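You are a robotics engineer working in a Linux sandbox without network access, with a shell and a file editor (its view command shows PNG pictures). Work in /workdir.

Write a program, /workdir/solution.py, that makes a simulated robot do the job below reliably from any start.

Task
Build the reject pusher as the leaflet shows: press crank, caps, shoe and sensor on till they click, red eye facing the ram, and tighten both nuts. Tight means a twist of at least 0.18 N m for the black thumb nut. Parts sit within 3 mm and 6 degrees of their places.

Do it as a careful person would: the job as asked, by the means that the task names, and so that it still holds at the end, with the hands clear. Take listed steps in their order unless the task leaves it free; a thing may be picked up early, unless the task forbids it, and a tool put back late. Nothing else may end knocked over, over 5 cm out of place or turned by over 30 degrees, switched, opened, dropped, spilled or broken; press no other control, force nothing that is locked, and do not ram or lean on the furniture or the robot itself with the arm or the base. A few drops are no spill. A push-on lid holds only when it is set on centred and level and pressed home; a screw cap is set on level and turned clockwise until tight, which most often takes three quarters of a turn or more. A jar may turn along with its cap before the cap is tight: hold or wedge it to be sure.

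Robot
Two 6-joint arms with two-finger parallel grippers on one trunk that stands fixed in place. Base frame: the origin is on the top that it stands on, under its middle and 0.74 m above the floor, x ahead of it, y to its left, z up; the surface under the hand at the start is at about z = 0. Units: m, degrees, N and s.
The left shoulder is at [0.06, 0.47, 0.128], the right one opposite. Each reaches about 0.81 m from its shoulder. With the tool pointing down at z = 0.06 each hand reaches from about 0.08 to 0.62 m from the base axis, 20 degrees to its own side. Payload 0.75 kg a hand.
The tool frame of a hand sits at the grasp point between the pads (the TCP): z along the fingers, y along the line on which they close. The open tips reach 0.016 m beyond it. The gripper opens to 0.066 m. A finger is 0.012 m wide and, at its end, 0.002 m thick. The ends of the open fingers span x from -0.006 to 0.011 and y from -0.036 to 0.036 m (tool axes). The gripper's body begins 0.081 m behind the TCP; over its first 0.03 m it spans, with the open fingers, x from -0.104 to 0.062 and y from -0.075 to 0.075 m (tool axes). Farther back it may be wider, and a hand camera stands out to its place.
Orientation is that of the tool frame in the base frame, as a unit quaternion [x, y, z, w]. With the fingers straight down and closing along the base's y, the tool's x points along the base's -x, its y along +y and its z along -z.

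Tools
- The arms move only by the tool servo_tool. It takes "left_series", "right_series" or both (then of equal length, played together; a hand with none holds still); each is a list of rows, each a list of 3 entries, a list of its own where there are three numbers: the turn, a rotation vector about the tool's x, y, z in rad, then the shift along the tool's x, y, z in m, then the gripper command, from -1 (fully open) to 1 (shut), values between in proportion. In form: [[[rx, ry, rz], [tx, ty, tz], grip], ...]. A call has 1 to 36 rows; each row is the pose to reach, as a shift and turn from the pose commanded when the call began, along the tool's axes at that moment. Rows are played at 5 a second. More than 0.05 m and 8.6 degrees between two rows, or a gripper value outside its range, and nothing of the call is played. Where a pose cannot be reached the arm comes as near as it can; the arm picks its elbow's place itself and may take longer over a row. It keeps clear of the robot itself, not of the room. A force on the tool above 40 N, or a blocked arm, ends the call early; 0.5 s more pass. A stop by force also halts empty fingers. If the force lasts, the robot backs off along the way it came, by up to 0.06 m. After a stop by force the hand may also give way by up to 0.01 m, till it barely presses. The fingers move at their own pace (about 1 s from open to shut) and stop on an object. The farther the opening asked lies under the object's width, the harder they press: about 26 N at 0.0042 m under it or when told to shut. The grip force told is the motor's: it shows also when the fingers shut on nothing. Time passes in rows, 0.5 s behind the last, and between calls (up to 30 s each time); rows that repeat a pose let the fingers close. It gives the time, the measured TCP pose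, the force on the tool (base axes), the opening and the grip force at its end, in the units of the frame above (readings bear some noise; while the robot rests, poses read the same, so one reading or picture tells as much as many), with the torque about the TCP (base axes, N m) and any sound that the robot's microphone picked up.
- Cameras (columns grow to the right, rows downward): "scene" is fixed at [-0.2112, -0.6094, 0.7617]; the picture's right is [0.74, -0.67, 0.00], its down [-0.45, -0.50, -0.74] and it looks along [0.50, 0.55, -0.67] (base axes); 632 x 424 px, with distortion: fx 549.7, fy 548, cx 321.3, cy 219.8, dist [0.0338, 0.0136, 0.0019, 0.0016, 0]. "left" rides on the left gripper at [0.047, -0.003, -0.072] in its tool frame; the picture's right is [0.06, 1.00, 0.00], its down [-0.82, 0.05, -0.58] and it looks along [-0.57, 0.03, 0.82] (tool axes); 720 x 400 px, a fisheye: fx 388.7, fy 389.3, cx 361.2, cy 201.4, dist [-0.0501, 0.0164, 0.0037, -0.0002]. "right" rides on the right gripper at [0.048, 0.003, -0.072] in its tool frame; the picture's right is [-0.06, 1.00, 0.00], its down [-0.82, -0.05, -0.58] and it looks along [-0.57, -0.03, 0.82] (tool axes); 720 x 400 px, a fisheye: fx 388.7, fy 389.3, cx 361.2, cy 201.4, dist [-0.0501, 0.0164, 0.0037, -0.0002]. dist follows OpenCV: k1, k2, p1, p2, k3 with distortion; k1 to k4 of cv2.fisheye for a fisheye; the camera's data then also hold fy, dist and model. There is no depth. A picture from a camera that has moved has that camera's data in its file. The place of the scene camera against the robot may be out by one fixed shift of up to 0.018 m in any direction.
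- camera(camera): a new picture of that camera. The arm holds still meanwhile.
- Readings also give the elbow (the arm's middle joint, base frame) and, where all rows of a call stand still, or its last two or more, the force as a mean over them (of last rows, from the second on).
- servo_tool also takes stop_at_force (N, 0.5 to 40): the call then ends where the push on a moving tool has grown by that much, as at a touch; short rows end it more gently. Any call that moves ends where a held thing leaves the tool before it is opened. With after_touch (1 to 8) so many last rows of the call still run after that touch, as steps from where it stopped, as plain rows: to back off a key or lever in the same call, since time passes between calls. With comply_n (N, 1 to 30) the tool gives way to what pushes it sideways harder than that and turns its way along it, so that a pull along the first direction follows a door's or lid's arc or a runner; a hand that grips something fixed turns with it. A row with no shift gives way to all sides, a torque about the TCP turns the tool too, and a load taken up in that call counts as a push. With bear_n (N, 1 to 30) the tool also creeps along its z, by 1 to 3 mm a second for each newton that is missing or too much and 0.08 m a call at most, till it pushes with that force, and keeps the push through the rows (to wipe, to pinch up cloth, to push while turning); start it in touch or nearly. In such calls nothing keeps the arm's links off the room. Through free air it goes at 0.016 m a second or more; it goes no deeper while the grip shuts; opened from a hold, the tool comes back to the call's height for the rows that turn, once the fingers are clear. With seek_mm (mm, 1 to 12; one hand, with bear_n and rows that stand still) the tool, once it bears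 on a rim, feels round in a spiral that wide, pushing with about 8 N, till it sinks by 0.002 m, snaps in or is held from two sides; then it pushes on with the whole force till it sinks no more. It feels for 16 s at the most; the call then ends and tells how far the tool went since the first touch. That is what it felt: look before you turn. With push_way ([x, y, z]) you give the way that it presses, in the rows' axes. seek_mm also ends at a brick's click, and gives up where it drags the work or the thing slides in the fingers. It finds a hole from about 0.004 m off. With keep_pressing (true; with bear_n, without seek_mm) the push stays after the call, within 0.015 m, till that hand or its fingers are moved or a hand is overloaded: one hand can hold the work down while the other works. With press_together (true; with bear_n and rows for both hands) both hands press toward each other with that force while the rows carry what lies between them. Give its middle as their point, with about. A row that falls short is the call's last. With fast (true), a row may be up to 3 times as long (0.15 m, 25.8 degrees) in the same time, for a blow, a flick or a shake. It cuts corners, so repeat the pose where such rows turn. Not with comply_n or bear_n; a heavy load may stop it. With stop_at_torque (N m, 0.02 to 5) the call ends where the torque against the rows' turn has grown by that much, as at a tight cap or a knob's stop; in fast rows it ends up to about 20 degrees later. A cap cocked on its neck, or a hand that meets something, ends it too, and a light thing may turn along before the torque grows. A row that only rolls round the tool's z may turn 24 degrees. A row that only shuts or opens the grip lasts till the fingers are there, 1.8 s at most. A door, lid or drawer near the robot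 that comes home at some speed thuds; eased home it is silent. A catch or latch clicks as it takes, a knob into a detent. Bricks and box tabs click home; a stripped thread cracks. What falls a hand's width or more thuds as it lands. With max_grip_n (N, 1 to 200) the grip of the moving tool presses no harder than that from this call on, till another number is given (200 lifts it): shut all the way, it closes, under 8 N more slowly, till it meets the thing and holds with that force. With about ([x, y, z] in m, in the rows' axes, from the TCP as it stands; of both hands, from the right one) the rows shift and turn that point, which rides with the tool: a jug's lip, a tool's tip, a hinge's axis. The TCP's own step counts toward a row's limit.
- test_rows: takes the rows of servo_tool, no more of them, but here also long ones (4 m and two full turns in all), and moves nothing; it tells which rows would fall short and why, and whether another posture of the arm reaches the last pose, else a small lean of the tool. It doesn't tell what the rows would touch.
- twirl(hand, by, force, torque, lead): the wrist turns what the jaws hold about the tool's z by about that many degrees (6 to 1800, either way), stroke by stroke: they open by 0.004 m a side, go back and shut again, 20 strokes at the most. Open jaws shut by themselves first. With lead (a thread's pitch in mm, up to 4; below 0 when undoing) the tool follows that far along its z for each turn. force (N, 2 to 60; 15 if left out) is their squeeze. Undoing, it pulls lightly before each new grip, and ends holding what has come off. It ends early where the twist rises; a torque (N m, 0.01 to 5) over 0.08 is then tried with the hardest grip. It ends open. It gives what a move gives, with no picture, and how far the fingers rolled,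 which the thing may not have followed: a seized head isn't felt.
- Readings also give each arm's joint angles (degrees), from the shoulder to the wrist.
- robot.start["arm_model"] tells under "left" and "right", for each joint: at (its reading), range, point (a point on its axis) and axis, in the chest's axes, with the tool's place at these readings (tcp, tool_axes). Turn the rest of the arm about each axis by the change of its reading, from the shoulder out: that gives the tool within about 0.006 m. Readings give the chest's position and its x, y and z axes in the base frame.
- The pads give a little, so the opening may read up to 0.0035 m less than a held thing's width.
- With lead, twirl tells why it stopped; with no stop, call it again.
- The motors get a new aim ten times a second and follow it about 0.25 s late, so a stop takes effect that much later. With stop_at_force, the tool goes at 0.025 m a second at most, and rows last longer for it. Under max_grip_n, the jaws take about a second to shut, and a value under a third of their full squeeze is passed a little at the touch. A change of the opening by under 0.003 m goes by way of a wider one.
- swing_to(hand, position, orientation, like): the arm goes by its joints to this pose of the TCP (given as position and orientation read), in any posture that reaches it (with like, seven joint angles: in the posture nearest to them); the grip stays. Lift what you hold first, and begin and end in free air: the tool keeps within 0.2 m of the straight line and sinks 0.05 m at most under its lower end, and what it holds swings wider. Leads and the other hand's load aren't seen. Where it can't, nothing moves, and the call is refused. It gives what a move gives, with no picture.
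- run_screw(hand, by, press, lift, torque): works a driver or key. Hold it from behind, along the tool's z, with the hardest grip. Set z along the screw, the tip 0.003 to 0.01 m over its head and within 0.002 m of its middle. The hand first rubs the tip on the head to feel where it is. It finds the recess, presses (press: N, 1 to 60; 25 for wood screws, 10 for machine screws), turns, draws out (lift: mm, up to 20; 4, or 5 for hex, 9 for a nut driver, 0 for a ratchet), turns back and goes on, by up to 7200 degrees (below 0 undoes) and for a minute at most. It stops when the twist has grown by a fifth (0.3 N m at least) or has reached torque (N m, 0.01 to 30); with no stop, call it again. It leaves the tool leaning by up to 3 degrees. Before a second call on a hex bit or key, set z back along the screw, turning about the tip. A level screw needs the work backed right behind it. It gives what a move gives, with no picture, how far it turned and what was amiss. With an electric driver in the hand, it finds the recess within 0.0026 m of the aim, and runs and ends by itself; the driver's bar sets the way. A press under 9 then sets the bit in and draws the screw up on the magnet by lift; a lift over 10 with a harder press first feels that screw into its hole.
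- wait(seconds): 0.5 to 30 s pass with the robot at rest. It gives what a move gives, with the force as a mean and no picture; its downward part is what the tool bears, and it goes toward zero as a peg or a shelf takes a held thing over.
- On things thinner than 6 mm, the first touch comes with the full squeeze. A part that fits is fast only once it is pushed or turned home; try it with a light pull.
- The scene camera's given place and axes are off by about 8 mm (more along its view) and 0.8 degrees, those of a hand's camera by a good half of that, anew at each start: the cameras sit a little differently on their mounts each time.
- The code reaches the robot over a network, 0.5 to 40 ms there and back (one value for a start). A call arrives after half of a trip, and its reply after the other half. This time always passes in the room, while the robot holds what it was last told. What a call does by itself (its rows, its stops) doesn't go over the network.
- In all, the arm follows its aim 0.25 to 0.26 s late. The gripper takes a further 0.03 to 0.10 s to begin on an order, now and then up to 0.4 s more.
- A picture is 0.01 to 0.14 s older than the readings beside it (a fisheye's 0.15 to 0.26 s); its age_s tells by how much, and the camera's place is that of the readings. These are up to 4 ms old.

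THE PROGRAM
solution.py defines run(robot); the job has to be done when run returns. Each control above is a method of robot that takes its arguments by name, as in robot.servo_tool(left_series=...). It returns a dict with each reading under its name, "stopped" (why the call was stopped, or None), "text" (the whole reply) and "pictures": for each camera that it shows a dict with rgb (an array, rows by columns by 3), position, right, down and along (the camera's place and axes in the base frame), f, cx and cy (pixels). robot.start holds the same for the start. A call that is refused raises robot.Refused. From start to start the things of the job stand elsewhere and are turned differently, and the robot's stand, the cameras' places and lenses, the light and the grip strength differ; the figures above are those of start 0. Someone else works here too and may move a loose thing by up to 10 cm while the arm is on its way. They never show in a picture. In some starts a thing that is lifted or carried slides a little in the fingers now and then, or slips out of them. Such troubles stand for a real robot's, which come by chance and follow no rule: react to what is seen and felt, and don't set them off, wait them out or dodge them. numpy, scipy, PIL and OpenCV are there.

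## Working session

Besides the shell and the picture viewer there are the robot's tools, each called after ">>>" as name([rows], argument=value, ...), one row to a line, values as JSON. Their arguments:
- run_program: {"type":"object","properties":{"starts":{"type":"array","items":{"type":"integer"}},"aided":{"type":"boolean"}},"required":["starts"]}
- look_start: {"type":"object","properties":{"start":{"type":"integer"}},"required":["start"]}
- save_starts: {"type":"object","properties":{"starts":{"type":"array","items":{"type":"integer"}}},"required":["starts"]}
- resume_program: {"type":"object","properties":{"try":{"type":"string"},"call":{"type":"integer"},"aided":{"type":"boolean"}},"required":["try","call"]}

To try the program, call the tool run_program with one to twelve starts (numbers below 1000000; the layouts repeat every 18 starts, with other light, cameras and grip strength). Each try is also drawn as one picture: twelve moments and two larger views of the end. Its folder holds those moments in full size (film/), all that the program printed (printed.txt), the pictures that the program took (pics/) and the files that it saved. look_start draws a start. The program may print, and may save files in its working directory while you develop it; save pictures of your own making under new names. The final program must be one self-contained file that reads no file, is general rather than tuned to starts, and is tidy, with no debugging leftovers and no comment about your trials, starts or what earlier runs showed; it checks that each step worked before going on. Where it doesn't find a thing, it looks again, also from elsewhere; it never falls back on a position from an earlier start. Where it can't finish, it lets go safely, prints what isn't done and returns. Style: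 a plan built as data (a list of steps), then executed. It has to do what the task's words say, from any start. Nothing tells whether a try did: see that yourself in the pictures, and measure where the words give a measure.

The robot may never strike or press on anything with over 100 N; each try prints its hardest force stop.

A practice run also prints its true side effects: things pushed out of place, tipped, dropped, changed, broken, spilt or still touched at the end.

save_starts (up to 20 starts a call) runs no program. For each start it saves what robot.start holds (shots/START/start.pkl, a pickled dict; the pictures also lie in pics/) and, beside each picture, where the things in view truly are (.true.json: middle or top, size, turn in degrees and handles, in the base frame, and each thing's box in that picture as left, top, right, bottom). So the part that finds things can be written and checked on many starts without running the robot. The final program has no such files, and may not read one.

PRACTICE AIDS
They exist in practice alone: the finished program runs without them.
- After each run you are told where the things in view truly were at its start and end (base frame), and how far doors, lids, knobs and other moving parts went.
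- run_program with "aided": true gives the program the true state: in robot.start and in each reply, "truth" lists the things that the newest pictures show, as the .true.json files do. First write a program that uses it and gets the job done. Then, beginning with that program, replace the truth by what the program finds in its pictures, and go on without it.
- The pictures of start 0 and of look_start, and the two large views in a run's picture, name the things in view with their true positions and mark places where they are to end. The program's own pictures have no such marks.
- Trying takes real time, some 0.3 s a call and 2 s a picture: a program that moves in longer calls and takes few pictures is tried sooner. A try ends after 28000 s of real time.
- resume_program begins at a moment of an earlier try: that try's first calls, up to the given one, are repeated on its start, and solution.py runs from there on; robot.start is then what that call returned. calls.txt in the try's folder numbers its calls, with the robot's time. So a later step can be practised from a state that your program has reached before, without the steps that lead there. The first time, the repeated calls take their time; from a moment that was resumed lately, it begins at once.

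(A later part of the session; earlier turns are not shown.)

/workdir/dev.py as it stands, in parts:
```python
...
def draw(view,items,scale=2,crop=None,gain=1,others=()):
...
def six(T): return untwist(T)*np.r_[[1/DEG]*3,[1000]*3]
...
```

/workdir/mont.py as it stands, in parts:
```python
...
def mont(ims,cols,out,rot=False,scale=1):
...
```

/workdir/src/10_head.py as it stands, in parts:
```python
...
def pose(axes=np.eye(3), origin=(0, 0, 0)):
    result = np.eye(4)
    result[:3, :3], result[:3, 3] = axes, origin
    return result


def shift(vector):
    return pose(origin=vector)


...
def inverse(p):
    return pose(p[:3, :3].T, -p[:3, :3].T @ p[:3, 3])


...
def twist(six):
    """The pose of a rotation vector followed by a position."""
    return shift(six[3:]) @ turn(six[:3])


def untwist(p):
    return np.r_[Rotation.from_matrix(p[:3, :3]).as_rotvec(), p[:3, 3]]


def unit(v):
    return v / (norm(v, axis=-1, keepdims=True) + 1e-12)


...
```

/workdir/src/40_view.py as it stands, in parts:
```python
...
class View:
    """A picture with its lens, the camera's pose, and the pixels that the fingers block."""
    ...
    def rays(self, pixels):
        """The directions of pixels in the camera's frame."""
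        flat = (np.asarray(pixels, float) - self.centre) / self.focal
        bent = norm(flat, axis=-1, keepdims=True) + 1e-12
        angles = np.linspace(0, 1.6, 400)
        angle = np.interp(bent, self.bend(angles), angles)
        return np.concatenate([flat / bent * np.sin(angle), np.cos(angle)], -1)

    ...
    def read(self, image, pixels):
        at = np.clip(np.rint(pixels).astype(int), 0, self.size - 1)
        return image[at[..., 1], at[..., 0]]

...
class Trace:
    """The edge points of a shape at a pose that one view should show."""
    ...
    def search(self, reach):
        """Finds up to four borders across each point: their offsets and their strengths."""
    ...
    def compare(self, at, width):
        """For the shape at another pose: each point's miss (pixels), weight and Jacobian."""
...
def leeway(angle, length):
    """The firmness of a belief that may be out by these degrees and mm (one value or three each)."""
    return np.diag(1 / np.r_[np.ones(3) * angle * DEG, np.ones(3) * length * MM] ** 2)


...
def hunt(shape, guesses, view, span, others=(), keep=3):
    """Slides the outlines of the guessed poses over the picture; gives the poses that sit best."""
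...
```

View /workdir/start0/pics/000_scene.png

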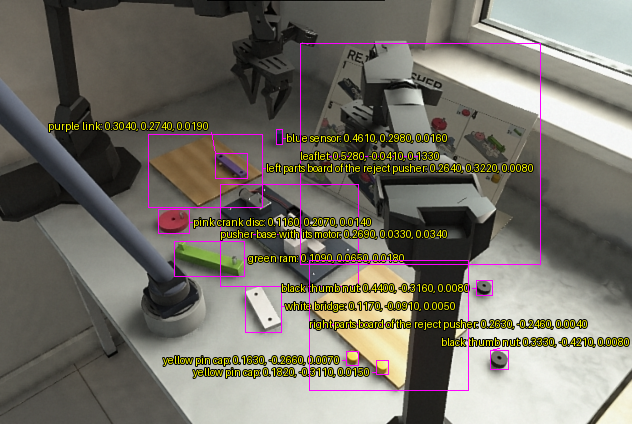

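View /workdir/start0/pics/000_left.png

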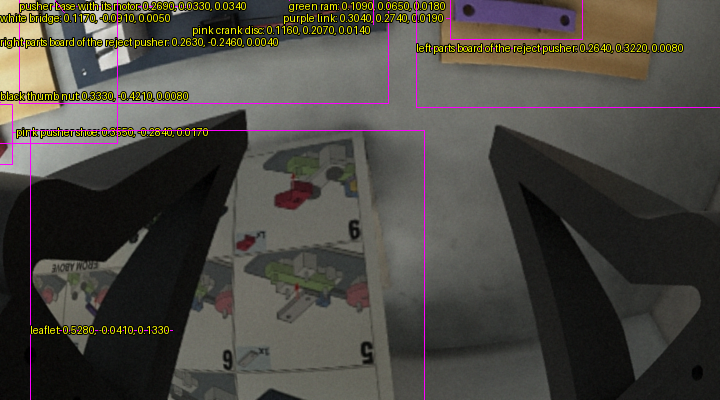

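```bash
cd /workdir && cat show_truth.py && python show_truth.py 2>&1 | head -40; cat m_kin.py; cat solution.py | tail -60; ls runs runs/006_start1
```

```text
import json,sys,pickle
for s in range(18):
    d={}
    for c in ['scene','left','right']:
        for t in json.load(open(f'shots/{s}/pics/000_{c}.true.json'))['things']:
            d[(t['name'],tuple(t['centre']))]=t
    print('start',s)
    for k in sorted(d):
        t=d[k]; print('   ',t['name'][:22].ljust(22),t['centre'],t['size'],t['yaw'],t['tilt'],t['foot_top_z'],{k:v for k,v in t.items() if k not in('name','centre','size','yaw','tilt','foot_top_z','box')} or '')
start 0
    black thumb nut        [0.333, -0.421, 0.008] [0.026, 0.026, 0.015] -17.0 0 [0.0, 0.015] 
    black thumb nut        [0.44, -0.316, 0.008] [0.026, 0.026, 0.015] 43.0 0 [0.0, 0.015] 
    blue sensor            [0.461, 0.298, 0.016] [0.02, 0.014, 0.032] 47.0 0 [0.0, 0.032] 
    green ram              [0.109, 0.065, 0.018] [0.134, 0.024, 0.036] 118.0 0 [0.0, 0.036] 
    leaflet                [0.528, -0.041, 0.133] [0.42, 0.193, 0.265] -82.0 0 [0.0, 0.265] 
    left parts board of th [0.264, 0.322, 0.008] [0.21, 0.17, 0.015] -90.0 0 [0.0, 0.015] 
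    pink crank disc        [0.116, 0.207, 0.014] [0.06, 0.06, 0.028] -122.0 0 [0.0, 0.028] 
    pink pusher shoe       [0.355, -0.284, 0.017] [0.038, 0.052, 0.02] 80.0 14 [0.0, 0.033] 
    purple link            [0.304, 0.274, 0.019] [0.1, 0.018, 0.008] -90.0 0 [0.015, 0.023] 
    pusher base with its m [0.269, 0.033, 0.034] [0.28, 0.12, 0.068] -88.0 0 [0.0, 0.068] 
    right parts board of t [0.263, -0.246, 0.004] [0.21, 0.17, 0.008] -90.0 0 [0.0, 0.008] 
    white bridge           [0.117, -0.091, 0.005] [0.03, 0.09, 0.01] -14.0 0 [0.0, 0.01] 
    yellow pin cap         [0.163, -0.266, 0.007] [0.018, 0.018, 0.013] -100.0 0 [0.0, 0.013] 
    yellow pin cap         [0.182, -0.311, 0.015] [0.018, 0.018, 0.013] -156.0 0 [0.008, 0.021] 
start 1
    black thumb nut        [0.317, -0.414, 0.012] [0.026, 0.026, 0.015] 5.0 90 [-0.005, 0.029] 
    black thumb nut        [0.371, -0.215, 0.008] [0.026, 0.026, 0.015] 83.0 0 [0.0, 0.015] 
    blue sensor            [0.229, 0.341, 0.024] [0.02, 0.014, 0.032] -61.0 0 [0.008, 0.04] 
    green ram              [0.118, 0.27, 0.023] [0.134, 0.024, 0.036] 128.0 5 [0.0, 0.046] 
    leaflet                [0.539, -0.084, 0.133] [0.42, 0.193, 0.265] -97.0 0 [0.0, 0.265] 
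    left parts board of th [0.243, 0.295, 0.008] [0.21, 0.17, 0.015] -98.0 0 [0.0, 0.015] 
    pink crank disc        [0.364, 0.269, 0.014] [0.06, 0.06, 0.028] -120.0 0 [0.0, 0.028] 
    pink pusher shoe       [0.188, -0.367, 0.018] [0.038, 0.052, 0.02] 134.0 0 [0.008, 0.028] 
    purple link            [0.277, 0.243, 0.019] [0.1, 0.018, 0.008] -98.0 0 [0.015, 0.023] 
    pusher base with its m [0.226, -0.003, 0.034] [0.28, 0.12, 0.068] -87.0 0 [0.0, 0.068] 
    right parts board of t [0.252, -0.29, 0.004] [0.21, 0.17, 0.008] -94.0 0 [0.0, 0.008] 
    white bridge           [0.352, 0.022, 0.005] [0.03, 0.09, 0.01] 143.0 0 [0.0, 0.01] 
    yellow pin cap         [0.175, -0.19, 0.015] [0.018, 0.018, 0.013] 40.0 0 [0.008, 0.021] 
    yellow pin cap         [0.267, -0.414, 0.007] [0.018, 0.018, 0.013] 20.0 0 [0.0, 0.013] 
start 2
    black thumb nut        [0.232, -0.409, 0.008] [0.026, 0.026, 0.015] 28.0 0 [0.0, 0.015] 
    black thumb nut        [0.357, -0.093, 0.008] [0.026, 0.026, 0.015] 80.0 0 [0.0, 0.015] 
    blue sensor            [0.257, 0.249, 0.024] [0.02, 0.014, 0.032] 56.0 0 [0.008, 0.04] 
    green ram              [0.389, 0.311, 0.018] [0.134, 0.024, 0.036] -82.0 0 [0.0, 0.036] 
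    leaflet                [0.517, 0.013, 0.133] [0.42, 0.193, 0.265] -91.0 0 [0.0, 0.265] 
    left parts board of th [0.263, 0.314, 0.008] [0.21, 0.17, 0.015] -90.0 0 [0.0, 0.015] 
    pink crank disc        [0.283, 0.493, 0.014] [0.06, 0.06, 0.028] 100.0 0 [0.0, 0.028] 
    pink pusher shoe       [0.216, -0.286, 0.018] [0.038, 0.052, 0.02] 27.0 0 [0.008, 0.028] 
    purple link            [0.303, 0.266, 0.019] [0.1, 0.018, 0.008] -90.0 0 [0.015, 0.023] 
from dev import *
import dev0
L=pickle.load(open('runs/005_start10/log.pkl','rb'))
poses=pickle.load(open('base_poses.pkl','rb'))
D=[];k=0
for i,l in enumerate(L):
    if l[0]=='base':
        r=L[i-1][2];h=l[1];v=View(l[2]['pictures'][h]); q=dev0.joints(r,h)
        tool=pose(*dev0.fk(h,q)[::-1]); lag=q-dev0.ik(h,*L[i-1][3:5])
        D.append((h,q,inverse(tool)@v.place,inverse(poses[k])@v.place,lag));k+=1
T0=shift([.28,.031,0])@turn(Z*-98*DEG)
for h in ('left','right'):
    d=[x for x in D if x[0]==h]; M=d[0][2]
    def res(x,full=True):
        o=[]
        for _,q,_,C,lag in d:
            tool=pose(*dev0.fk(h,q+x[:6]*DEG)[::-1])
            true=T0@twist(np.r_[0,0,x[12]*DEG,x[13:15]*MM,0])@C@inverse(M@twist(np.r_[x[6:9]*DEG,x[9:12]*MM]))
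            o.append(np.r_[six(true@inverse(tool))[:3]*3,(true[:3,3]-tool[:3,3])*1000])
        return np.r_[np.ravel(o),x/([1,1,1,3,3,3]+[.4]*3+[4]*3+[.3,.3,.3])] if full else np.array(o)/[3,3,3,1,1,1]
    s=least_squares(res,np.zeros(15)); print(h,s.x)
    for r,x in zip(res(s.x,False),d): print(r,(x[1]/DEG).round(0),x[4]/DEG)
def joints(r,h):
    q=np.radians(np.array(r[h+'_joint angles'])[[0,1,3,4,5,6]])
    return q*([-1,1,1,-1,1,-1] if h=='left' else 1)
def jmove(b,h,p,R,grip=None,hold=2):
    if grip is not None: b.grip[h]=grip
    p0,R0=b.cmd[h]; q0=ik(h,p0,R0); q1=ik(h,p,R)
    n=1
    while True:
        P=[fk(h,q0+(q1-q0)*k/n) for k in range(n+1)]
        if all(np.linalg.norm(a[0]-c[0])<0.045 and Rot.from_matrix(a[1].T@c[1]).magnitude()<0.14 for a,c in zip(P,P[1:])): break
        n+=1
    P=P[1:]+[P[-1]]*hold
    while P:
        p0,R0=b.cmd[h]
        rows=[[list(Rot.from_matrix(R0.T@R).as_rotvec()),list(R0.T@(p-p0)),b.grip[h]] for p,R in P[:18]]
        b.last=b.r.servo_tool(**{h+'_series':rows}); b.cmd[h]=P[len(rows)-1]; P=P[18:]
        if b.last['stopped']: say('STOP',b.last['stopped']); b.cmd[h]=b.pose(h); break
    b.log.append(('move',h,b.last,*b.cmd[h]))
    say(h,b.cmd[h][0].round(3),((b.pose(h)[0]-b.cmd[h][0])*1000).round(1),extra(b.last))
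def feasible(h,p,R):
    q=np.degrees(ik(h,p,R))
    return q[2]>30 and q[1]<68 and 10<q[4]<122 and abs(q[5])<170 and abs(q[3])<100
def run(robot):
    b=Bot(robot)
    T=robot.start['truth']
    say(T)
    for h in ('left','right'):
        jmove(b,h,[*b.cmd[h][0][:2],0.31],DOWN)
    park={'left':[0.33,0.4,0.31],'right':[0.33,-0.4,0.31]}
    for h in park: jmove(b,h,park[h],DOWN)
    for h,s in (('left',1),('right',-1)):
        for x,y,yaw,pitch in ((.33,.42,0,15),(.28,.24,0,15),(.2,.1,-15,10),(.28,.12,-90,0),(.28,.12,-160,10),(.26,.24,-185,15),(.42,.3,-170,25),(.33,.3,90,20)):
            R=Rz(s*yaw)@Ry(pitch)@DOWN; p=[x,s*y,0.30]
            if feasible(h,p,R): jmove(b,h,p,R); b.snap(h,'survey')
            else: say('skip',p,np.degrees(ik(h,p,R)))
        jmove(b,h,park[h],DOWN)
    def views(h,tag,c,specs):
        jmove(b,h,[c[0],c[1],0.17],DOWN)
        for yaw,pitch,up,back in specs:
            R=Rz(yaw)@Ry(pitch)@DOWN
            p=np.array(c)+[0,0,up]-Rz(yaw)@[back,0,0]
            if feasible(h,p,R):
                jmove(b,h,p,R); b.snap(h,(tag,tuple(c)))
        jmove(b,h,[c[0],c[1],0.17],DOWN)
    P=[(0,15,0.045,0),(0,-30,0.03,0.045),(90,-25,0.035,0.04),(-90,-25,0.035,0.04),(180,-25,0.035,0.04)]
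    for t in T:
        if t['tilt']>30 and t['centre'][0]<0.39:
            h='left' if t['centre'][1]>0 else 'right'
            views(h,t['name'],t['centre'],P if 'ram' not in t['name'] else [(y,p,u+.05,k+.02) for y,p,u,k in P]); jmove(b,h,park[h],DOWN)
    if abs(T[0]['centre'][0]-0.226)<0.001:
        h='right'
        jmove(b,h,[0.42,-0.42,0.07],Ry(15)@DOWN)
        for g in (-1,-.5,0,.5,1):
            jmove(b,h,*b.cmd[h],grip=g,hold=4); b.snap(h,'fingers')
        jmove(b,'left',[0.28,0.24,0.13],Rz(-90)@Ry(-40)@DOWN)
        for yaw in (0,45,90,135,180,-90):
            jmove(b,h,[0.25,-0.05,0.12],Rz(yaw)@DOWN,grip=-1); b.snap('left','other')
        for k in range(2):
            r=b.last=robot.swing_to(hand=h,position=[0.25,-0.1,0.15],orientation=[0,1,0,0],like=[63,20,0,80,0,80,63]); say(r['right_position'],r['right_orientation'],r['right_wrist_force'],r['time_s'],extra(r))
    b.save()
runs:
002_start0
003_start0
003_start1
004_start0
005_start10
006_start1
006_start15
006_start9

runs/006_start1:
calls.txt
film
film.png
log.pkl
log.txt
pics
printed.txt
solution.py
```

```bash
cd /workdir && cat > t.py <<'E'
from dev import *
L=pickle.load(open('runs/006_start1/log.pkl','rb'))
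ims=[]
for i,l in enumerate(L):
    if l[0]=='fingers':
        p=l[2]['pictures'][l[1]]; print(L[i-1][2]['right_gripper_width'],p['position'],p['right'],L[i-1][2]['right_position'],L[i-1][2]['right_orientation'])
        im=(255*(p['rgb']/255.)**.6).astype(np.uint8)[:,:,::-1]
        ims.append(im)
mont([cv2.resize(ims[k],None,fx=1.6,fy=1.6,interpolation=cv2.INTER_CUBIC)[100:] for k in (0,2)],1,'v/a.png',1)
E
cat mont.py; python t.py
```

```text
import cv2,sys,numpy as np
def mont(ims,cols,out,rot=False,scale=1):
    ims=[cv2.imread(i) if isinstance(i,str) else i for i in ims]
    if rot: ims=[i[::-1,::-1] for i in ims]
    if scale!=1: ims=[cv2.resize(i,None,fx=scale,fy=scale,interpolation=cv2.INTER_CUBIC if scale>1 else cv2.INTER_AREA) for i in ims]
    H=max(i.shape[0] for i in ims);W=max(i.shape[1] for i in ims)
    rows=(len(ims)+cols-1)//cols
    o=np.zeros((H*rows,W*cols,3),np.uint8)
    for k,i in enumerate(ims):
        o[k//cols*H:k//cols*H+i.shape[0],k%cols*W:k%cols*W+i.shape[1]]=i
    cv2.imwrite(out,o)
if __name__=='__main__':
    mont(sys.argv[5:],int(sys.argv[2]),sys.argv[1],int(sys.argv[3]),float(sys.argv[4]))
0.066 [ 0.39 -0.42  0.16] [ 0.06  1.   -0.  ] [0.4208, -0.4181, 0.0769] [0.0, 0.992, 0.007, -0.126]
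0.0501 [ 0.39 -0.42  0.16] [ 0.06  1.   -0.  ] [0.4208, -0.4185, 0.0762] [-0.001, 0.992, 0.008, -0.126]
0.033 [ 0.39 -0.42  0.16] [ 0.06  1.   -0.  ] [0.4201, -0.4187, 0.0752] [-0.001, 0.992, 0.008, -0.13]
0.0159 [ 0.39 -0.42  0.16] [ 0.06  1.   -0.  ] [0.4202, -0.4187, 0.0748] [-0.001, 0.992, 0.008, -0.129]
0.0 [ 0.39 -0.42  0.16] [ 0.06  1.   -0.  ] [0.4203, -0.4186, 0.0744] [-0.001, 0.992, 0.008, -0.129]
```

View /workdir/v/a.png

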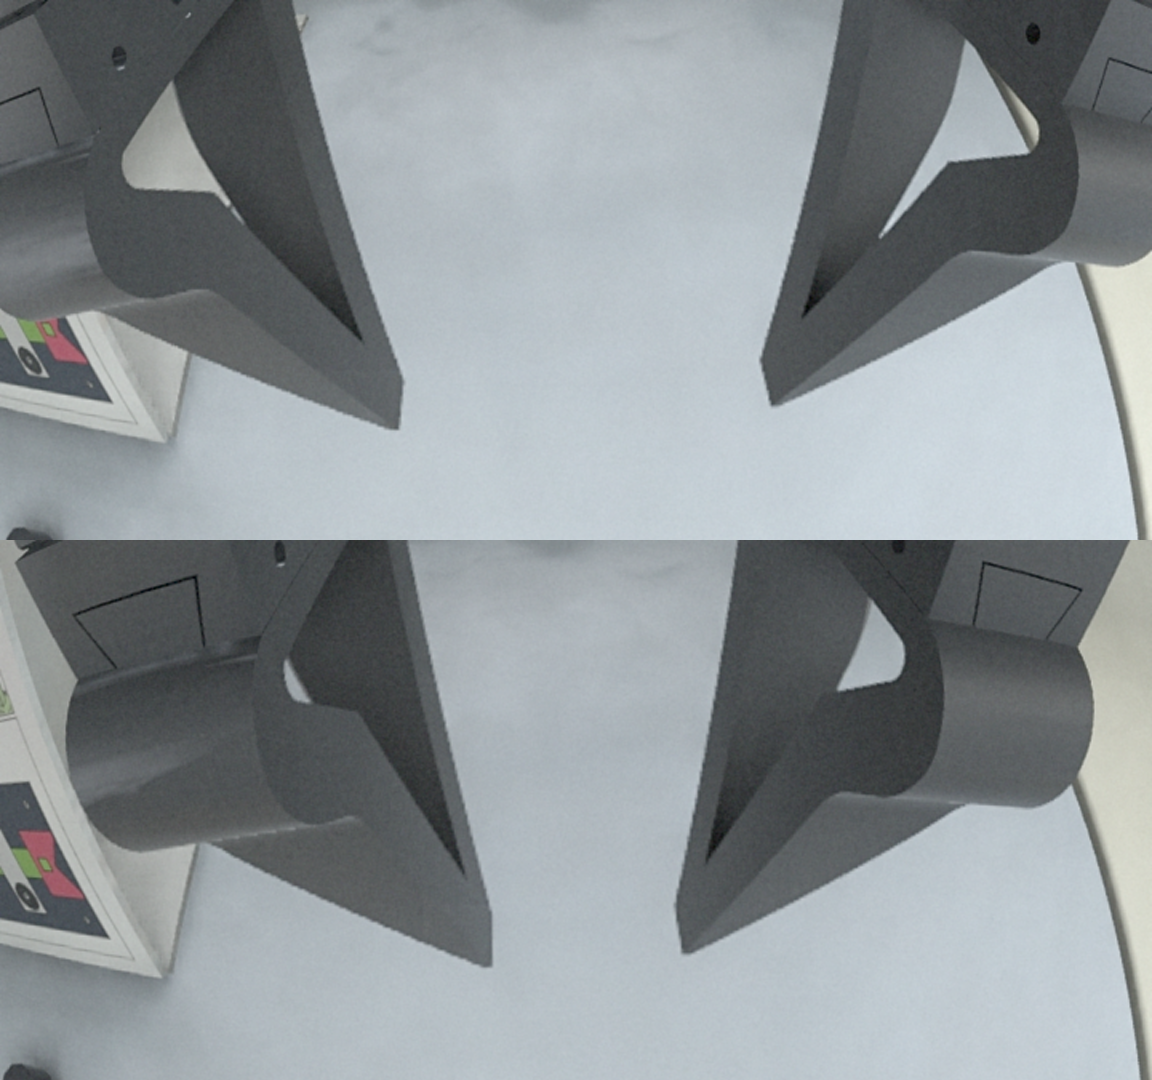

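```bash
cd /workdir && cat > t.py <<'E'
from dev import *
L=pickle.load(open('runs/006_start1/log.pkl','rb'))
V=[]
for i,l in enumerate(L):
    if l[0]=='fingers':
        p=l[2]['pictures'][l[1]]; r=L[i-1][2]
        tool=pose(Rotation.from_quat(r['right_orientation']).as_matrix(),r['right_position'])
        v=View(p); v.place=inverse(tool)@v.place; V.append((v,r['right_gripper_width']))
        print([float(x) for x in p['position']],[float(x) for x in p['right']],six(v.place))
def tri(a,b,s):
    A=np.zeros((3,3));B=np.zeros(3)
    for (v,w),px in zip((V[0],V[2]),(a,b)):
        d=v.place[:3,:3]@v.rays([719.5-(px[0]+.5)/1.6,399.5-(px[1]+.5)/1.6]); o=v.place[:3,3]-s*Y*w/2
        P=np.eye(3)-np.outer(d,d);A+=P;B+=P@o
    return np.linalg.solve(A,B)*1000
for n,a,b in (('tipnear',(398,429),(490,426)),('tipfar',(403,380),(491,373)),('faredge',(293,5),(408,2)),('nearroot',(104,313),(213,303)),('knuckle',(210,291),(358,277)),('hole',(119,57),(280,13)),('vee',(362,340),(464,335)),('corner',(215,193),(360,172))): print(n,tri(a,b,1))
for n,a,b in (('tipnear',(772,406),(683,413)),('tipfar',(761,359),(676,364)),('faredge',(842,3),(738,1)),('nearroot',(1056,263),(962,264)),('knuckle',(966,251),(838,253)),('vee',(803,318),(707,321)),('corner',(948,162),(822,155)),('sq',(1110,58),(985,22))): print(n,tri(a,b,-1))
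E
python t.py
```

```text
[0.3931, -0.4168, 0.1581] [0.0591, 0.9983, -0.0031] [-26.73 -28.57  90.18  47.12   2.38 -71.67]
[0.3931, -0.4172, 0.1578] [0.0581, 0.9983, -0.0007] [-26.75 -28.57  90.22  47.21   2.61 -72.05]
[0.3928, -0.417, 0.1569] [0.0585, 0.9983, -0.0014] [-26.83 -28.68  90.22  47.42   3.01 -71.87]
[0.3928, -0.417, 0.1565] [0.0585, 0.9983, -0.0014] [-26.78 -28.64  90.23  47.37   3.01 -71.94]
[0.3929, -0.4173, 0.1561] [0.0583, 0.9983, -0.0013] [-26.78 -28.63  90.22  47.38   2.61 -71.94]
tipnear [-0.37 -1.7  29.08]
tipfar [-10.84  -1.92  28.73]
faredge [-31.24   3.89 -37.18]
nearroot [ 10.39  23.13 -24.81]
knuckle [ 10.58   4.8  -27.5 ]
hole [  3.04   7.13 -52.43]
vee [-7.31  0.35  9.75]
corner [  1.6    4.72 -32.97]
tipnear [ 3.24 -1.82 20.6 ]
tipfar [-6.8  -2.2  21.44]
faredge [-28.27  -7.45 -37.09]
nearroot [ 13.64 -23.7  -29.99]
knuckle [ 13.23  -7.4  -31.52]
vee [-3.75 -4.09  4.11]
corner [  4.23  -7.56 -35.78]
sq [ 12.5  -12.82 -56.93]
```

```bash
cd /workdir && cat > t.py <<'E'
from dev import *
L=pickle.load(open('runs/006_start1/log.pkl','rb'))
ims=[]
for i,l in enumerate(L):
    if l[0]=='fingers':
        p=l[2]['pictures'][l[1]]
        g=p['rgb'].mean(2); row=g[200]; 
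        def cross(row):
            t=(row[360-150:360+150].max()+row[200:520].min())/2
            k=np.flatnonzero((row[:-1]-t)*(row[1:]-t)<0); return k+(t-row[k])/(row[k+1]-row[k])
        print(L[i-1][2]['right_gripper_width'],L[i-1][2]['right_gripper_force'],p['age_s'],cross(g[170]),cross(g[380]))
        ims.append((255*(p['rgb']/255.)**.6).astype(np.uint8)[110:230,190:540,::-1])
mont(ims,2,'v/a.png',1,2)
E
python t.py
```

```text
0.066 0.1 0.222 [ 22.25  27.63 181.83 243.47 469.96 578.55 600.6  603.98 661.67 692.83 693.16] [249.33 353.8  356.4  359.67 360.33 365.5  367.38 370.55 372.5  373.33 376.75 377.5  384.4  386.29 403.29 418.71 442.44 443.29 446.2  487.17 488.83 492.89 493.25 498.43 509.25 517.1 ]
0.0501 0.1 0.224 [ 21.32  26.75 203.31 269.23 442.7  545.39 601.24 604.42 662.04] [226.29 499.01]
0.033 0.1 0.215 [ 20.44  25.95 229.53 297.8  413.46 507.22 602.44 606.08 661.89 692.94 694.47 702.16 704.15] [ 22.36 261.16 461.33 707.62]
0.0159 0.1 0.23 [ 19.87  25.59 259.35 327.   383.09 463.98 603.23 606.57 662.52 693.56 694.95 702.74 704.48] [ 64.81 297.42 422.39 652.12]
0.0 26.0 0.245 [ 19.79  25.19 294.8  415.48 604.69 606.37 663.14 693.5  695.56 702.62 705.3 ] [107.58 113.62 119.77 337.87 381.16 581.83]
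```

View /workdir/v/a.png

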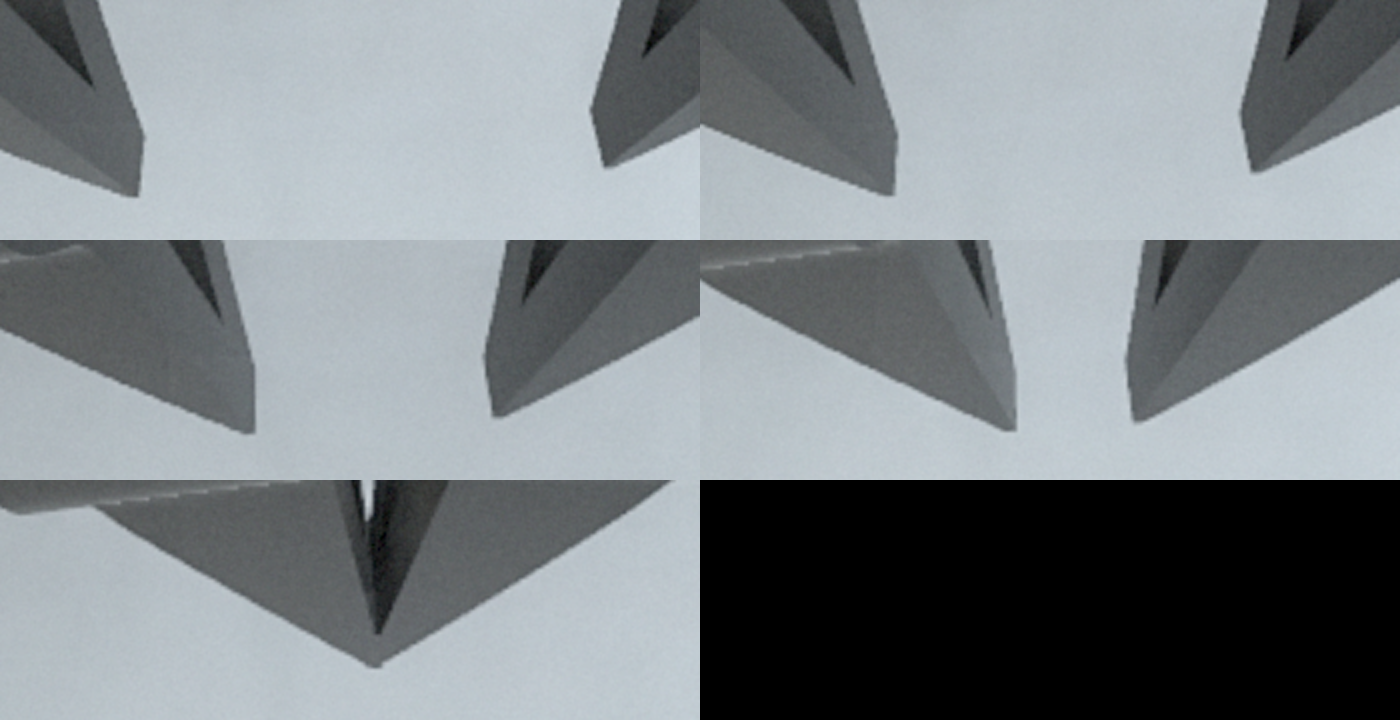

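```bash
cd /workdir && cat > src/20_shapes.py <<'E'
# ---------------------------------------------------------------- edge models

def circle(x, y, radius, corners=32):
    angles = np.arange(corners) * 2 * np.pi / corners
    return np.c_[x + radius * np.cos(angles), y + radius * np.sin(angles)]


def oblong(x0, x1, y0, y1):
    (x0, x1), (y0, y1) = sorted([x0, x1]), sorted([y0, y1])
    return np.array([[x0, y0], [x1, y0], [x1, y1], [x0, y1]], float)


def ring(outline, height):
    return np.c_[outline, np.full(len(outline), height)]


@dataclass
class Prism:
    """An anticlockwise outline raised from one height to another (mm)."""
    outline: np.ndarray
    low: float
    high: float
    paint: str
    holes: tuple = ()
    top: np.ndarray = None  # the upper outline, where it tapers
    pieces: tuple = ()      # its convex pieces, where the outline is not convex
    foot: bool = True       # whether its lower rim shows as an edge
    crown: bool = True      # whether its upper rim does

    def walls(self, outline):
        """The lower and the upper corners, and the normal of the wall that follows each."""
        lower = ring(outline, self.low)
        upper = ring(outline if self.top is None else self.top, self.high)
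        return lower, upper, unit(np.cross(np.roll(lower, -1, 0) - lower, upper - lower))

    def edges(self, spacing):
        """Rows of point, direction, the normals of both faces, and whether the edge is rounded."""
        rows = []

        def add(a, b, first, second, rounded=False):
            count = max(1, int(norm(b - a) / spacing + 0.43))
            for share in (np.arange(count) + 0.5) / count:
                rows.append(np.r_[(a + share * (b - a)) * MM, unit(b - a), first, second, rounded])

        lower, upper, normals = self.walls(self.outline)
        for k in range(len(lower)):
            add(lower[k], upper[k], normals[k - 1], normals[k], len(lower) > 8)
            if self.crown:
                add(upper[k - 1], upper[k], normals[k - 1], Z)
            if self.foot:
                add(lower[k - 1], lower[k], normals[k - 1], -Z)
        for hole in self.holes:
            lower, upper = ring(hole, self.low), ring(hole, self.high)
            for k in range(len(hole)):
                if self.crown:
                    add(upper[k - 1], upper[k], Z, Z)
                if self.foot:
                    add(lower[k], lower[k - 1], -Z, -Z)
        return np.array(rows)

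    def hulls(self):
        """Each convex piece as planes (normal, distance)."""
        for piece in self.pieces or [self.outline]:
            lower, _, normals = self.walls(piece)
            walls = np.c_[normals, np.sum(lower * normals, 1) * MM][::max(1, len(piece) // 16)]
            yield np.vstack([walls, [0, 0, 1, self.high * MM], [0, 0, -1, -self.low * MM]])


class Shape:
    """A rigid thing made of prisms."""

    def __init__(self, *prisms, spacing=2.0):
        self.prisms = prisms
        self.paint = prisms[0].paint
        rows = [prism.edges(spacing) for prism in prisms]
        self.paints = np.concatenate([[p.paint] * len(r) for p, r in zip(prisms, rows)])
        self.owners = np.concatenate([[k] * len(r) for k, r in enumerate(rows)])
        rows = np.vstack(rows)
        self.points, self.ways, self.first, self.second = np.split(rows[:, :12], 4, 1)
        self.rounded = rows[:, 12] > 0
        self.rims = np.all(self.first == self.second, 1)
        hulls = [hull for prism in prisms for hull in prism.hulls()]
        self.planes = np.vstack(hulls)
        self.starts = np.cumsum([0] + [len(hull) for hull in hulls[:-1]])
        self.least, self.most = self.points.min(0), self.points.max(0)
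        self.middle = (self.least + self.most) / 2
        self.radius = norm(self.points - self.middle, axis=1).max()

    def hides(self, eye, points):
        """Which points lie behind the shape as seen from the eye (all in its own frame)."""
        rays = points - eye
        room = self.planes[:, 3] - 0.1 * MM - self.planes[:, :3] @ eye
        rate = rays @ self.planes[:, :3].T + 1e-12
        at = room / rate
        enter = np.maximum.reduceat(np.where(rate < 0, at, 0), self.starts, 1)
        leave = np.minimum.reduceat(np.where(rate > 0, at, np.inf), self.starts, 1)
        return np.any((enter < leave) & (enter < 1), 1)

    def gap(self, points):
        """About how far the points lie outside the shape (in its own frame)."""
        outside = points @ self.planes[:, :3].T - self.planes[:, 3]
        return np.maximum.reduceat(outside, self.starts, 1).min(1)


E
python - <<'E'
import re
s=open('/workdir/src/20_shapes.py').read()
s=s.replace('''    def walls(self, outline):
        """The lower and the upper corners, and the normal of the wall that follows each."""
        lower = ring(outline, self.low)
        upper = ring(outline if self.top is None else self.top, self.high)
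''','''    def walls(self, outline, stride=1):
        """The lower and the upper corners, and the normal of the wall that follows each."""
        lower = ring(outline, self.low)[::stride]
        upper = ring(outline if self.top is None else self.top, self.high)[::stride]
''').replace('''            lower, _, normals = self.walls(piece)
            walls = np.c_[normals, np.sum(lower * normals, 1) * MM][::max(1, len(piece) // 16)]
''','''            lower, _, normals = self.walls(piece, max(1, len(piece) // 16))
            walls = np.c_[normals, np.sum(lower * normals, 1) * MM]
''')
open('/workdir/src/20_shapes.py','w').write(s)
E
cat > m_fing.py <<'E'
from dev import *
def finger(s,w,x0=-6,x1=6,y0=-1,y1=1,z1=16,a0=-22,a1=14,b0=3,b1=20,z0=-30):
    h=w*500
    return Prism(oblong(a0,a1,s*(h+b0),s*(h+b1)),z0,z1,'black',top=oblong(x0,x1,s*(h+y0),s*(h+y1)),foot=False)
def fingers(w=.066,**k): return Shape(finger(1,w,**k),finger(-1,w,**k),spacing=1)
def tv(r,p,h):
    tool=pose(Rotation.from_quat(r[h+'_orientation']).as_matrix(),r[h+'_position'])
    v=View(p); v.place=inverse(tool)@v.place; return v
S=[pickle.load(open(f'shots/{s}/start.pkl','rb')) for s in range(18)]
V={h:[tv(r,r['pictures'][h],h) for r in S] for h in ('left','right')}
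M={}
for h in V:
    a=np.array([six(v.place) for v in V[h]]); print(h,a.mean(0).round(3).tolist(),a.std(0)); M[h]=twist(a.mean(0)/np.r_[[1/DEG]*3,[1000]*3])
    for v in V[h]: v.place=M[h]
L=pickle.load(open('runs/006_start1/log.pkl','rb'))
W=[(View(l[2]['pictures']['right'],M['right']),L[i-1][2]['right_gripper_width']) for i,l in enumerate(L) if l[0]=='fingers'][:4]
if __name__=='__main__':
    sh=fingers(); ims=[]
    for v in V['left'][:2]+V['right'][:2]:
        f=max((fit(sh,g,[v],leeway(.6,4),20,belief=pose()) for g in hunt(sh,[pose()],v,30)),key=lambda f:f.score); print(six(f.at),f.score)
        ims.append(draw(v,[(sh,f.at)],1,None,1.5))
    mont(ims,2,'v/a.png',1)
E
python m_fing.py
```

```text
left [-28.047, -26.434, 83.625, 47.415, -2.812, -72.089] [0.08 0.05 0.07 0.33 0.39 0.15]
right [-26.846, -28.558, 90.217, 47.52, 2.816, -72.091] [0.09 0.09 0.06 0.23 0.26 0.19]
[-0.28 -1.37 -0.08  7.16  1.92 -3.3 ] 0.6755900926269511
[ 0.2  -1.12  0.38  5.61  2.57 -9.11] 0.642286039355182
[ 0.11 -1.4  -0.41  5.15  2.65 -7.29] 0.6500723390780901
[ 0.43 -1.5  -0.14 -1.12 -2.23  1.66] 0.6565368243946779
```

View /workdir/v/a.png

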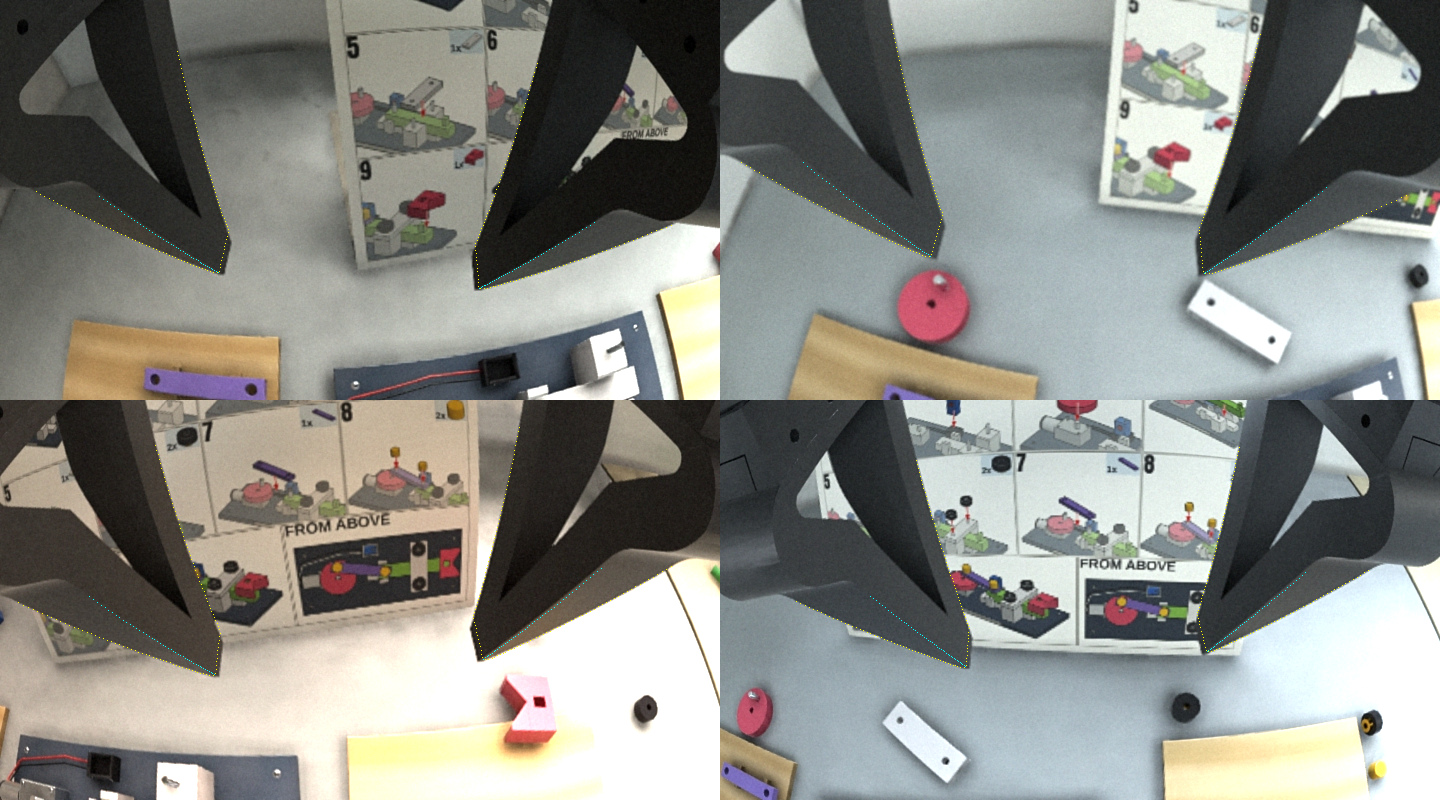

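```bash
cd /workdir && cat > t.py <<'E'
from m_fing import *
par=dict(x0=-6,x1=6,y0=-1,y1=1,z1=16,a0=-22,a1=14,b0=3,b1=20); free=list(par)
G=[[(v,.066)] for v in V['left']+V['right']]; G[19]+=W
sh=fingers()
P=[max((fit(sh,g,[G_[0][0]],leeway(.6,4),20,belief=pose()) for g in hunt(sh,[pose()],G_[0][0],30)),key=lambda f:f.score).at for G_ in G]
for it in range(14):
    n=len(free); N=n+6*len(G); H=np.zeros((N,N)); g=np.zeros(N); H[:n,:n]=np.eye(n)*.01; sc=[]
    cache={}
    for k,G_ in enumerate(G):
        sl=slice(n+6*k,n+6*k+6); F=leeway(.4,3); H[sl,sl]+=F; g[sl]+=F@untwist(inverse(P[k]))
        for v,w in G_:
            if w not in cache:
                sh=fingers(w,**par); cache[w]=sh,{tuple(p):i for i,p in enumerate(sh.points)},np.stack([(fingers(w,**{**par,f:par[f]+1e-5}).points-sh.points)/1e-5 for f in free],2)
            sh,idx,D=cache[w]
            t=Trace(sh,P[k],v).search(10 if it<6 else 4); m,wt,J=t.compare(P[k],max(1.2,6*.75**it)); sc.append(wt[t.outline].mean())
            A=np.zeros((len(m),N)); A[:,sl]=J; A[:,:n]=np.einsum('nk,nkp->np',J[:,3:],D[[idx[tuple(p)] for p in t.points]])
            H+=A.T*wt@A; g+=A.T*wt@m
    d=np.linalg.solve(H,g)
    for f,x in zip(free,d): par[f]+=x
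    P=[p@twist(d[n+6*k:n+6*k+6]) for k,p in enumerate(P)]
print({k:round(float(v),2) for k,v in par.items()}); print(np.array(sc))
a=np.array([six(inverse(M['left' if k<18 else 'right'])@inverse(p)@M['left' if k<18 else 'right']) for k,p in enumerate(P)]); print(a[:18].mean(0),a[:18].std(0),a[18:].mean(0),a[18:].std(0)); print(a[[10,28]])
sh=fingers(**par)
mont([draw(G[k][0][0],[(sh,P[k])],2,(0,80,720,300),1.5) for k in (0,19)]+[draw(W[3][0],[(fingers(W[3][1],**par),P[19])],2,(0,80,720,300),1.5)],1,'v/a.png',1)
E
python t.py
```

```text
left [-28.047, -26.434, 83.625, 47.415, -2.812, -72.089] [0.08 0.05 0.07 0.33 0.39 0.15]
right [-26.846, -28.558, 90.217, 47.52, 2.816, -72.091] [0.09 0.09 0.06 0.23 0.26 0.19]
{'x0': -2.85, 'x1': 7.18, 'y0': 0.01, 'y1': 1.69, 'z1': 19.57, 'a0': -20.64, 'a1': 16.77, 'b0': 4.91, 'b1': 24.2}
[0.93 0.89 0.37 0.92 0.46 0.84 0.91 0.88 0.91 0.94 0.89 0.9  0.88 0.89 0.48 0.46 0.87 0.88 0.89 0.87 0.96 0.94 0.94 0.9  0.91 0.89 0.89 0.48 0.53 0.51 0.57 0.87 0.84 0.86 0.27 0.81 0.95 0.93 0.92
 0.58]
[ 0.01 -0.08 -0.03 -0.1   0.12  0.72] [0.3  0.25 0.33 2.75 2.44 3.69] [-0.01 -0.15  0.1  -0.03 -0.12 -0.71] [0.3  0.31 0.34 2.26 3.47 3.86]
[[-0.35  0.34 -0.31 -2.58 -0.6   3.08]
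 [ 0.02 -0.44  0.12 -0.72 -4.19  3.12]]
```

View /workdir/v/a.png

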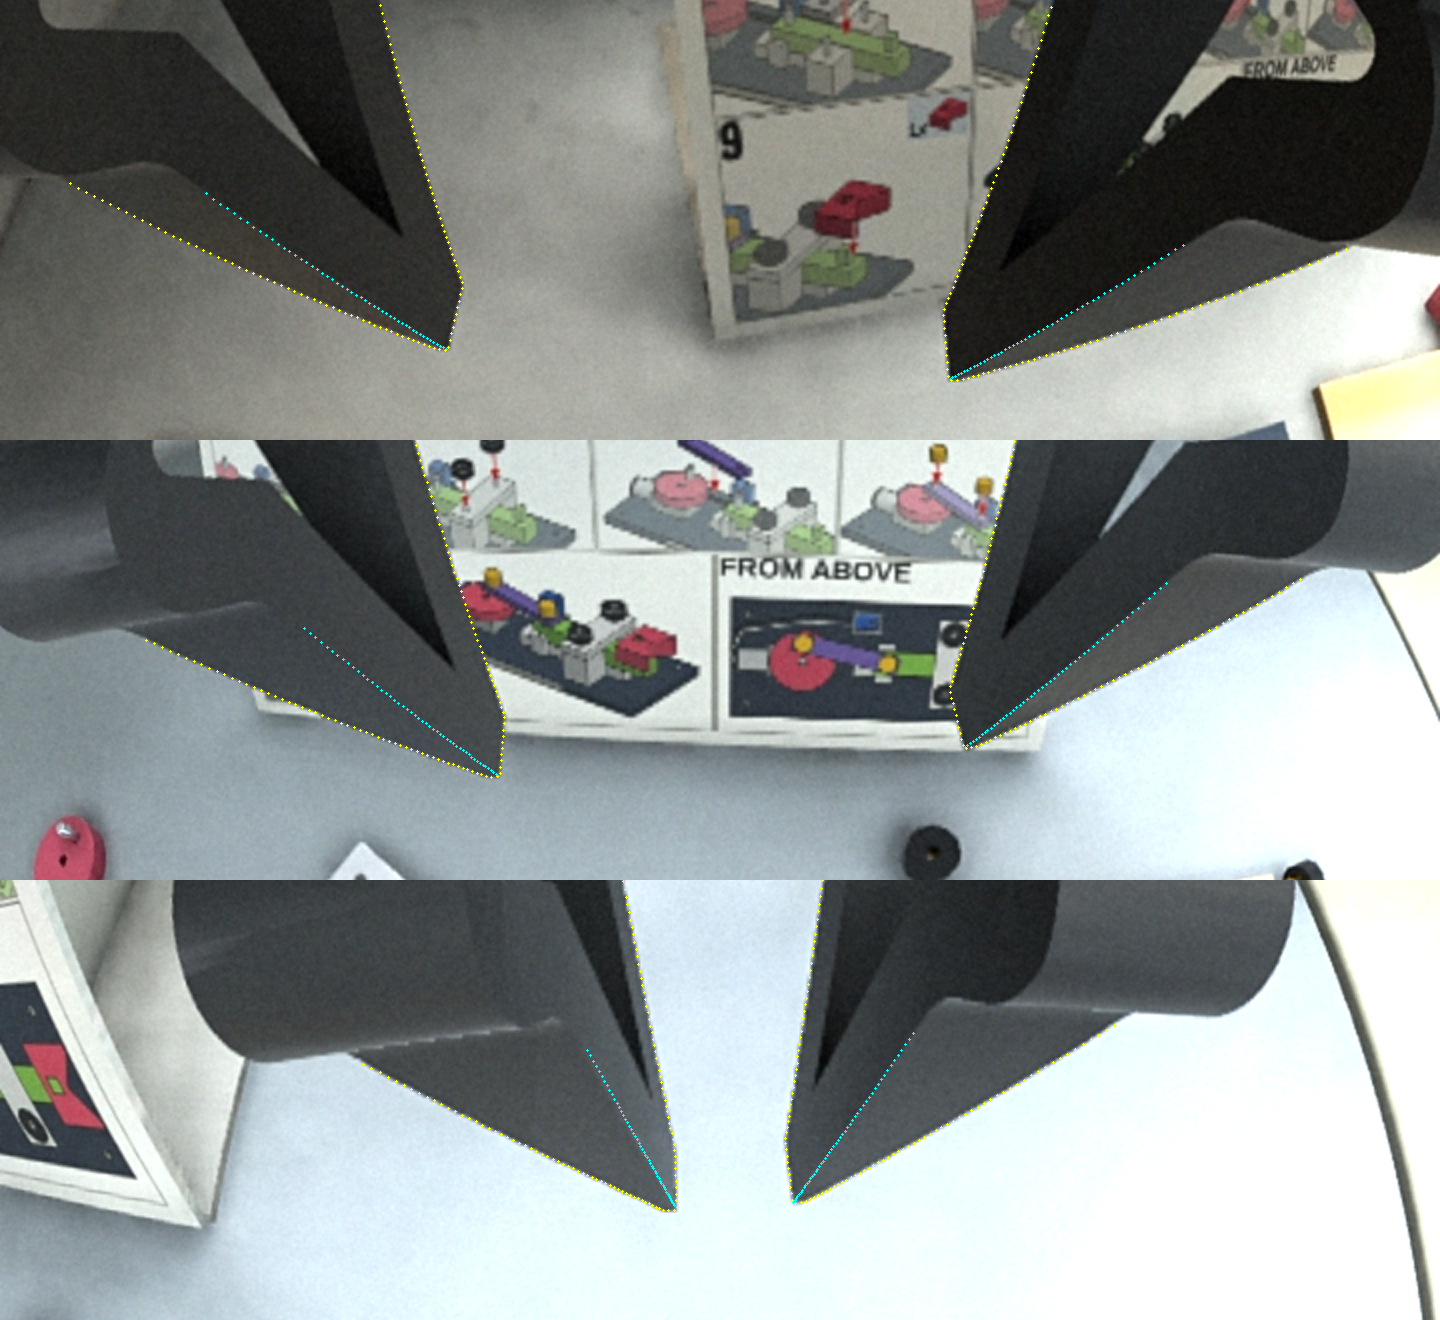

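```bash
cd /workdir && python - <<'E'
s=open('t.py').read()
s=s.replace("par=dict(x0=-6,x1=6,y0=-1,y1=1,z1=16,a0=-22,a1=14,b0=3,b1=20)","par={'x0': -2.85, 'x1': 7.18, 'y0': 0.01, 'y1': 1.69, 'z1': 19.57, 'a0': -20.64, 'a1': 16.77, 'b0': 4.91, 'b1': 24.2}")
s=s.replace("sh=fingers()\n","sh=fingers(**par)\n").replace("hunt(sh,[pose()],G_[0][0],30)","hunt(sh,[shift(G_[0][0].place[:3,2]*d*MM) for d in range(-12,13,3)],G_[0][0],45)").replace("leeway(.6,4),20","leeway(.6,4),8")
s=s[:s.index("mont(")]+'''
for v,w in W:
    print(w,[round(fit(fingers(w+d*MM,**par),P[19],[v],leeway(1e-3,1e-3),4).score,2) for d in np.arange(-1,1.1,.25)])
print(a)
'''
open('t.py','w').write(s)
E
python t.py
```

```text
left [-28.047, -26.434, 83.625, 47.415, -2.812, -72.089] [0.08 0.05 0.07 0.33 0.39 0.15]
right [-26.846, -28.558, 90.217, 47.52, 2.816, -72.091] [0.09 0.09 0.06 0.23 0.26 0.19]
{'x0': -1.59, 'x1': 8.42, 'y0': -0.01, 'y1': 1.61, 'z1': 16.63, 'a0': -18.44, 'a1': 17.39, 'b0': 4.64, 'b1': 23.02}
[0.94 0.9  0.87 0.93 0.89 0.84 0.91 0.89 0.91 0.94 0.89 0.91 0.88 0.9  0.95 0.95 0.88 0.88 0.89 0.87 0.96 0.95 0.95 0.91 0.91 0.89 0.9  0.94 0.84 0.75 0.91 0.86 0.84 0.87 0.87 0.81 0.95 0.93 0.93
 0.88]
[-0.   -0.01 -0.07  0.15  0.13  0.52] [0.31 0.27 0.27 2.19 2.43 5.06] [-0.   -0.06  0.03 -1.25 -0.07 -0.46] [0.25 0.23 0.25 2.09 2.95 4.77]
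[[-0.32  0.34 -0.31 -2.51  0.11  0.03]
 [ 0.03 -0.45  0.12 -0.77 -3.5   0.07]]
0.066 [0.31, 0.43, 0.58, 0.78, 0.92, 0.87, 0.7, 0.55, 0.42]
0.0501 [0.33, 0.48, 0.66, 0.86, 0.89, 0.73, 0.54, 0.39, 0.28]
0.033 [0.28, 0.4, 0.58, 0.79, 0.89, 0.74, 0.51, 0.34, 0.23]
0.0159 [0.24, 0.35, 0.5, 0.71, 0.85, 0.78, 0.54, 0.36, 0.23]
[[ -0.01  -0.31  -0.07  -1.76   3.19  -1.13]
 [ -0.27   0.17  -0.23  -3.    -2.06   2.89]
 [ -0.56  -0.49   0.51   1.93  -4.12   9.02]
 [  0.37   0.27  -0.34   2.43   2.06  -8.57]
 [  0.     0.4   -0.26   1.65   0.88   4.87]
 [ -0.09  -0.05  -0.01  -1.57  -3.17   4.48]
 [ -0.55  -0.13  -0.32   2.84  -1.18  -5.92]
 [  0.53   0.05   0.04  -3.68   4.02  -5.47]
 [  0.21  -0.24  -0.01   0.91   3.05  -3.24]
 [ -0.39  -0.01  -0.13  -2.7    0.39   1.11]
 [ -0.32   0.34  -0.31  -2.51   0.11   0.03]
 [  0.41  -0.14  -0.52   0.14  -2.38   0.19]
 [  0.05   0.11  -0.34   3.59  -0.89  -0.02]
 [  0.03  -0.52   0.05   2.23   2.12  -3.16]
 [  0.23   0.22   0.09   2.15  -3.7    8.38]
 [ -0.12   0.37  -0.04   0.67   2.69   7.98]
 [  0.1   -0.09   0.1   -0.79   0.55   3.07]
 [  0.34  -0.16   0.51   0.23   0.86  -5.23]
 [ -0.2   -0.37   0.33  -2.22  -1.13   1.58]
 [ -0.16   0.24   0.3    1.62  -1.34 -10.18]
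 [ -0.03  -0.12   0.01  -2.95  -1.11  -2.35]
 [ -0.06  -0.3    0.32  -3.    -5.67  -1.62]
 [ -0.43   0.3    0.32   2.67  -4.65   0.49]
 [ -0.41  -0.24   0.34  -3.37   3.69   2.1 ]
 [  0.12   0.11  -0.2   -2.59   2.23   6.44]
 [  0.41  -0.14   0.01  -4.1   -1.08   2.65]
 [  0.22   0.18   0.12  -0.07   1.07   3.57]
 [  0.15  -0.03  -0.43   0.65   0.72  -4.83]
 [  0.03  -0.45   0.12  -0.77  -3.5    0.07]
 [  0.31   0.05  -0.23   1.38   4.31  -5.88]
 [ -0.04   0.24  -0.02  -0.89   4.7    6.97]
 [ -0.3   -0.06   0.35  -2.23  -3.77  -6.15]
 [  0.11  -0.04  -0.03   1.31   0.27  -3.58]
 [  0.37  -0.52  -0.22  -0.8    0.71   2.16]
 [  0.19   0.02  -0.36  -2.21   3.12  -5.84]
 [ -0.31   0.05  -0.18  -4.87   0.23   6.17]]
```

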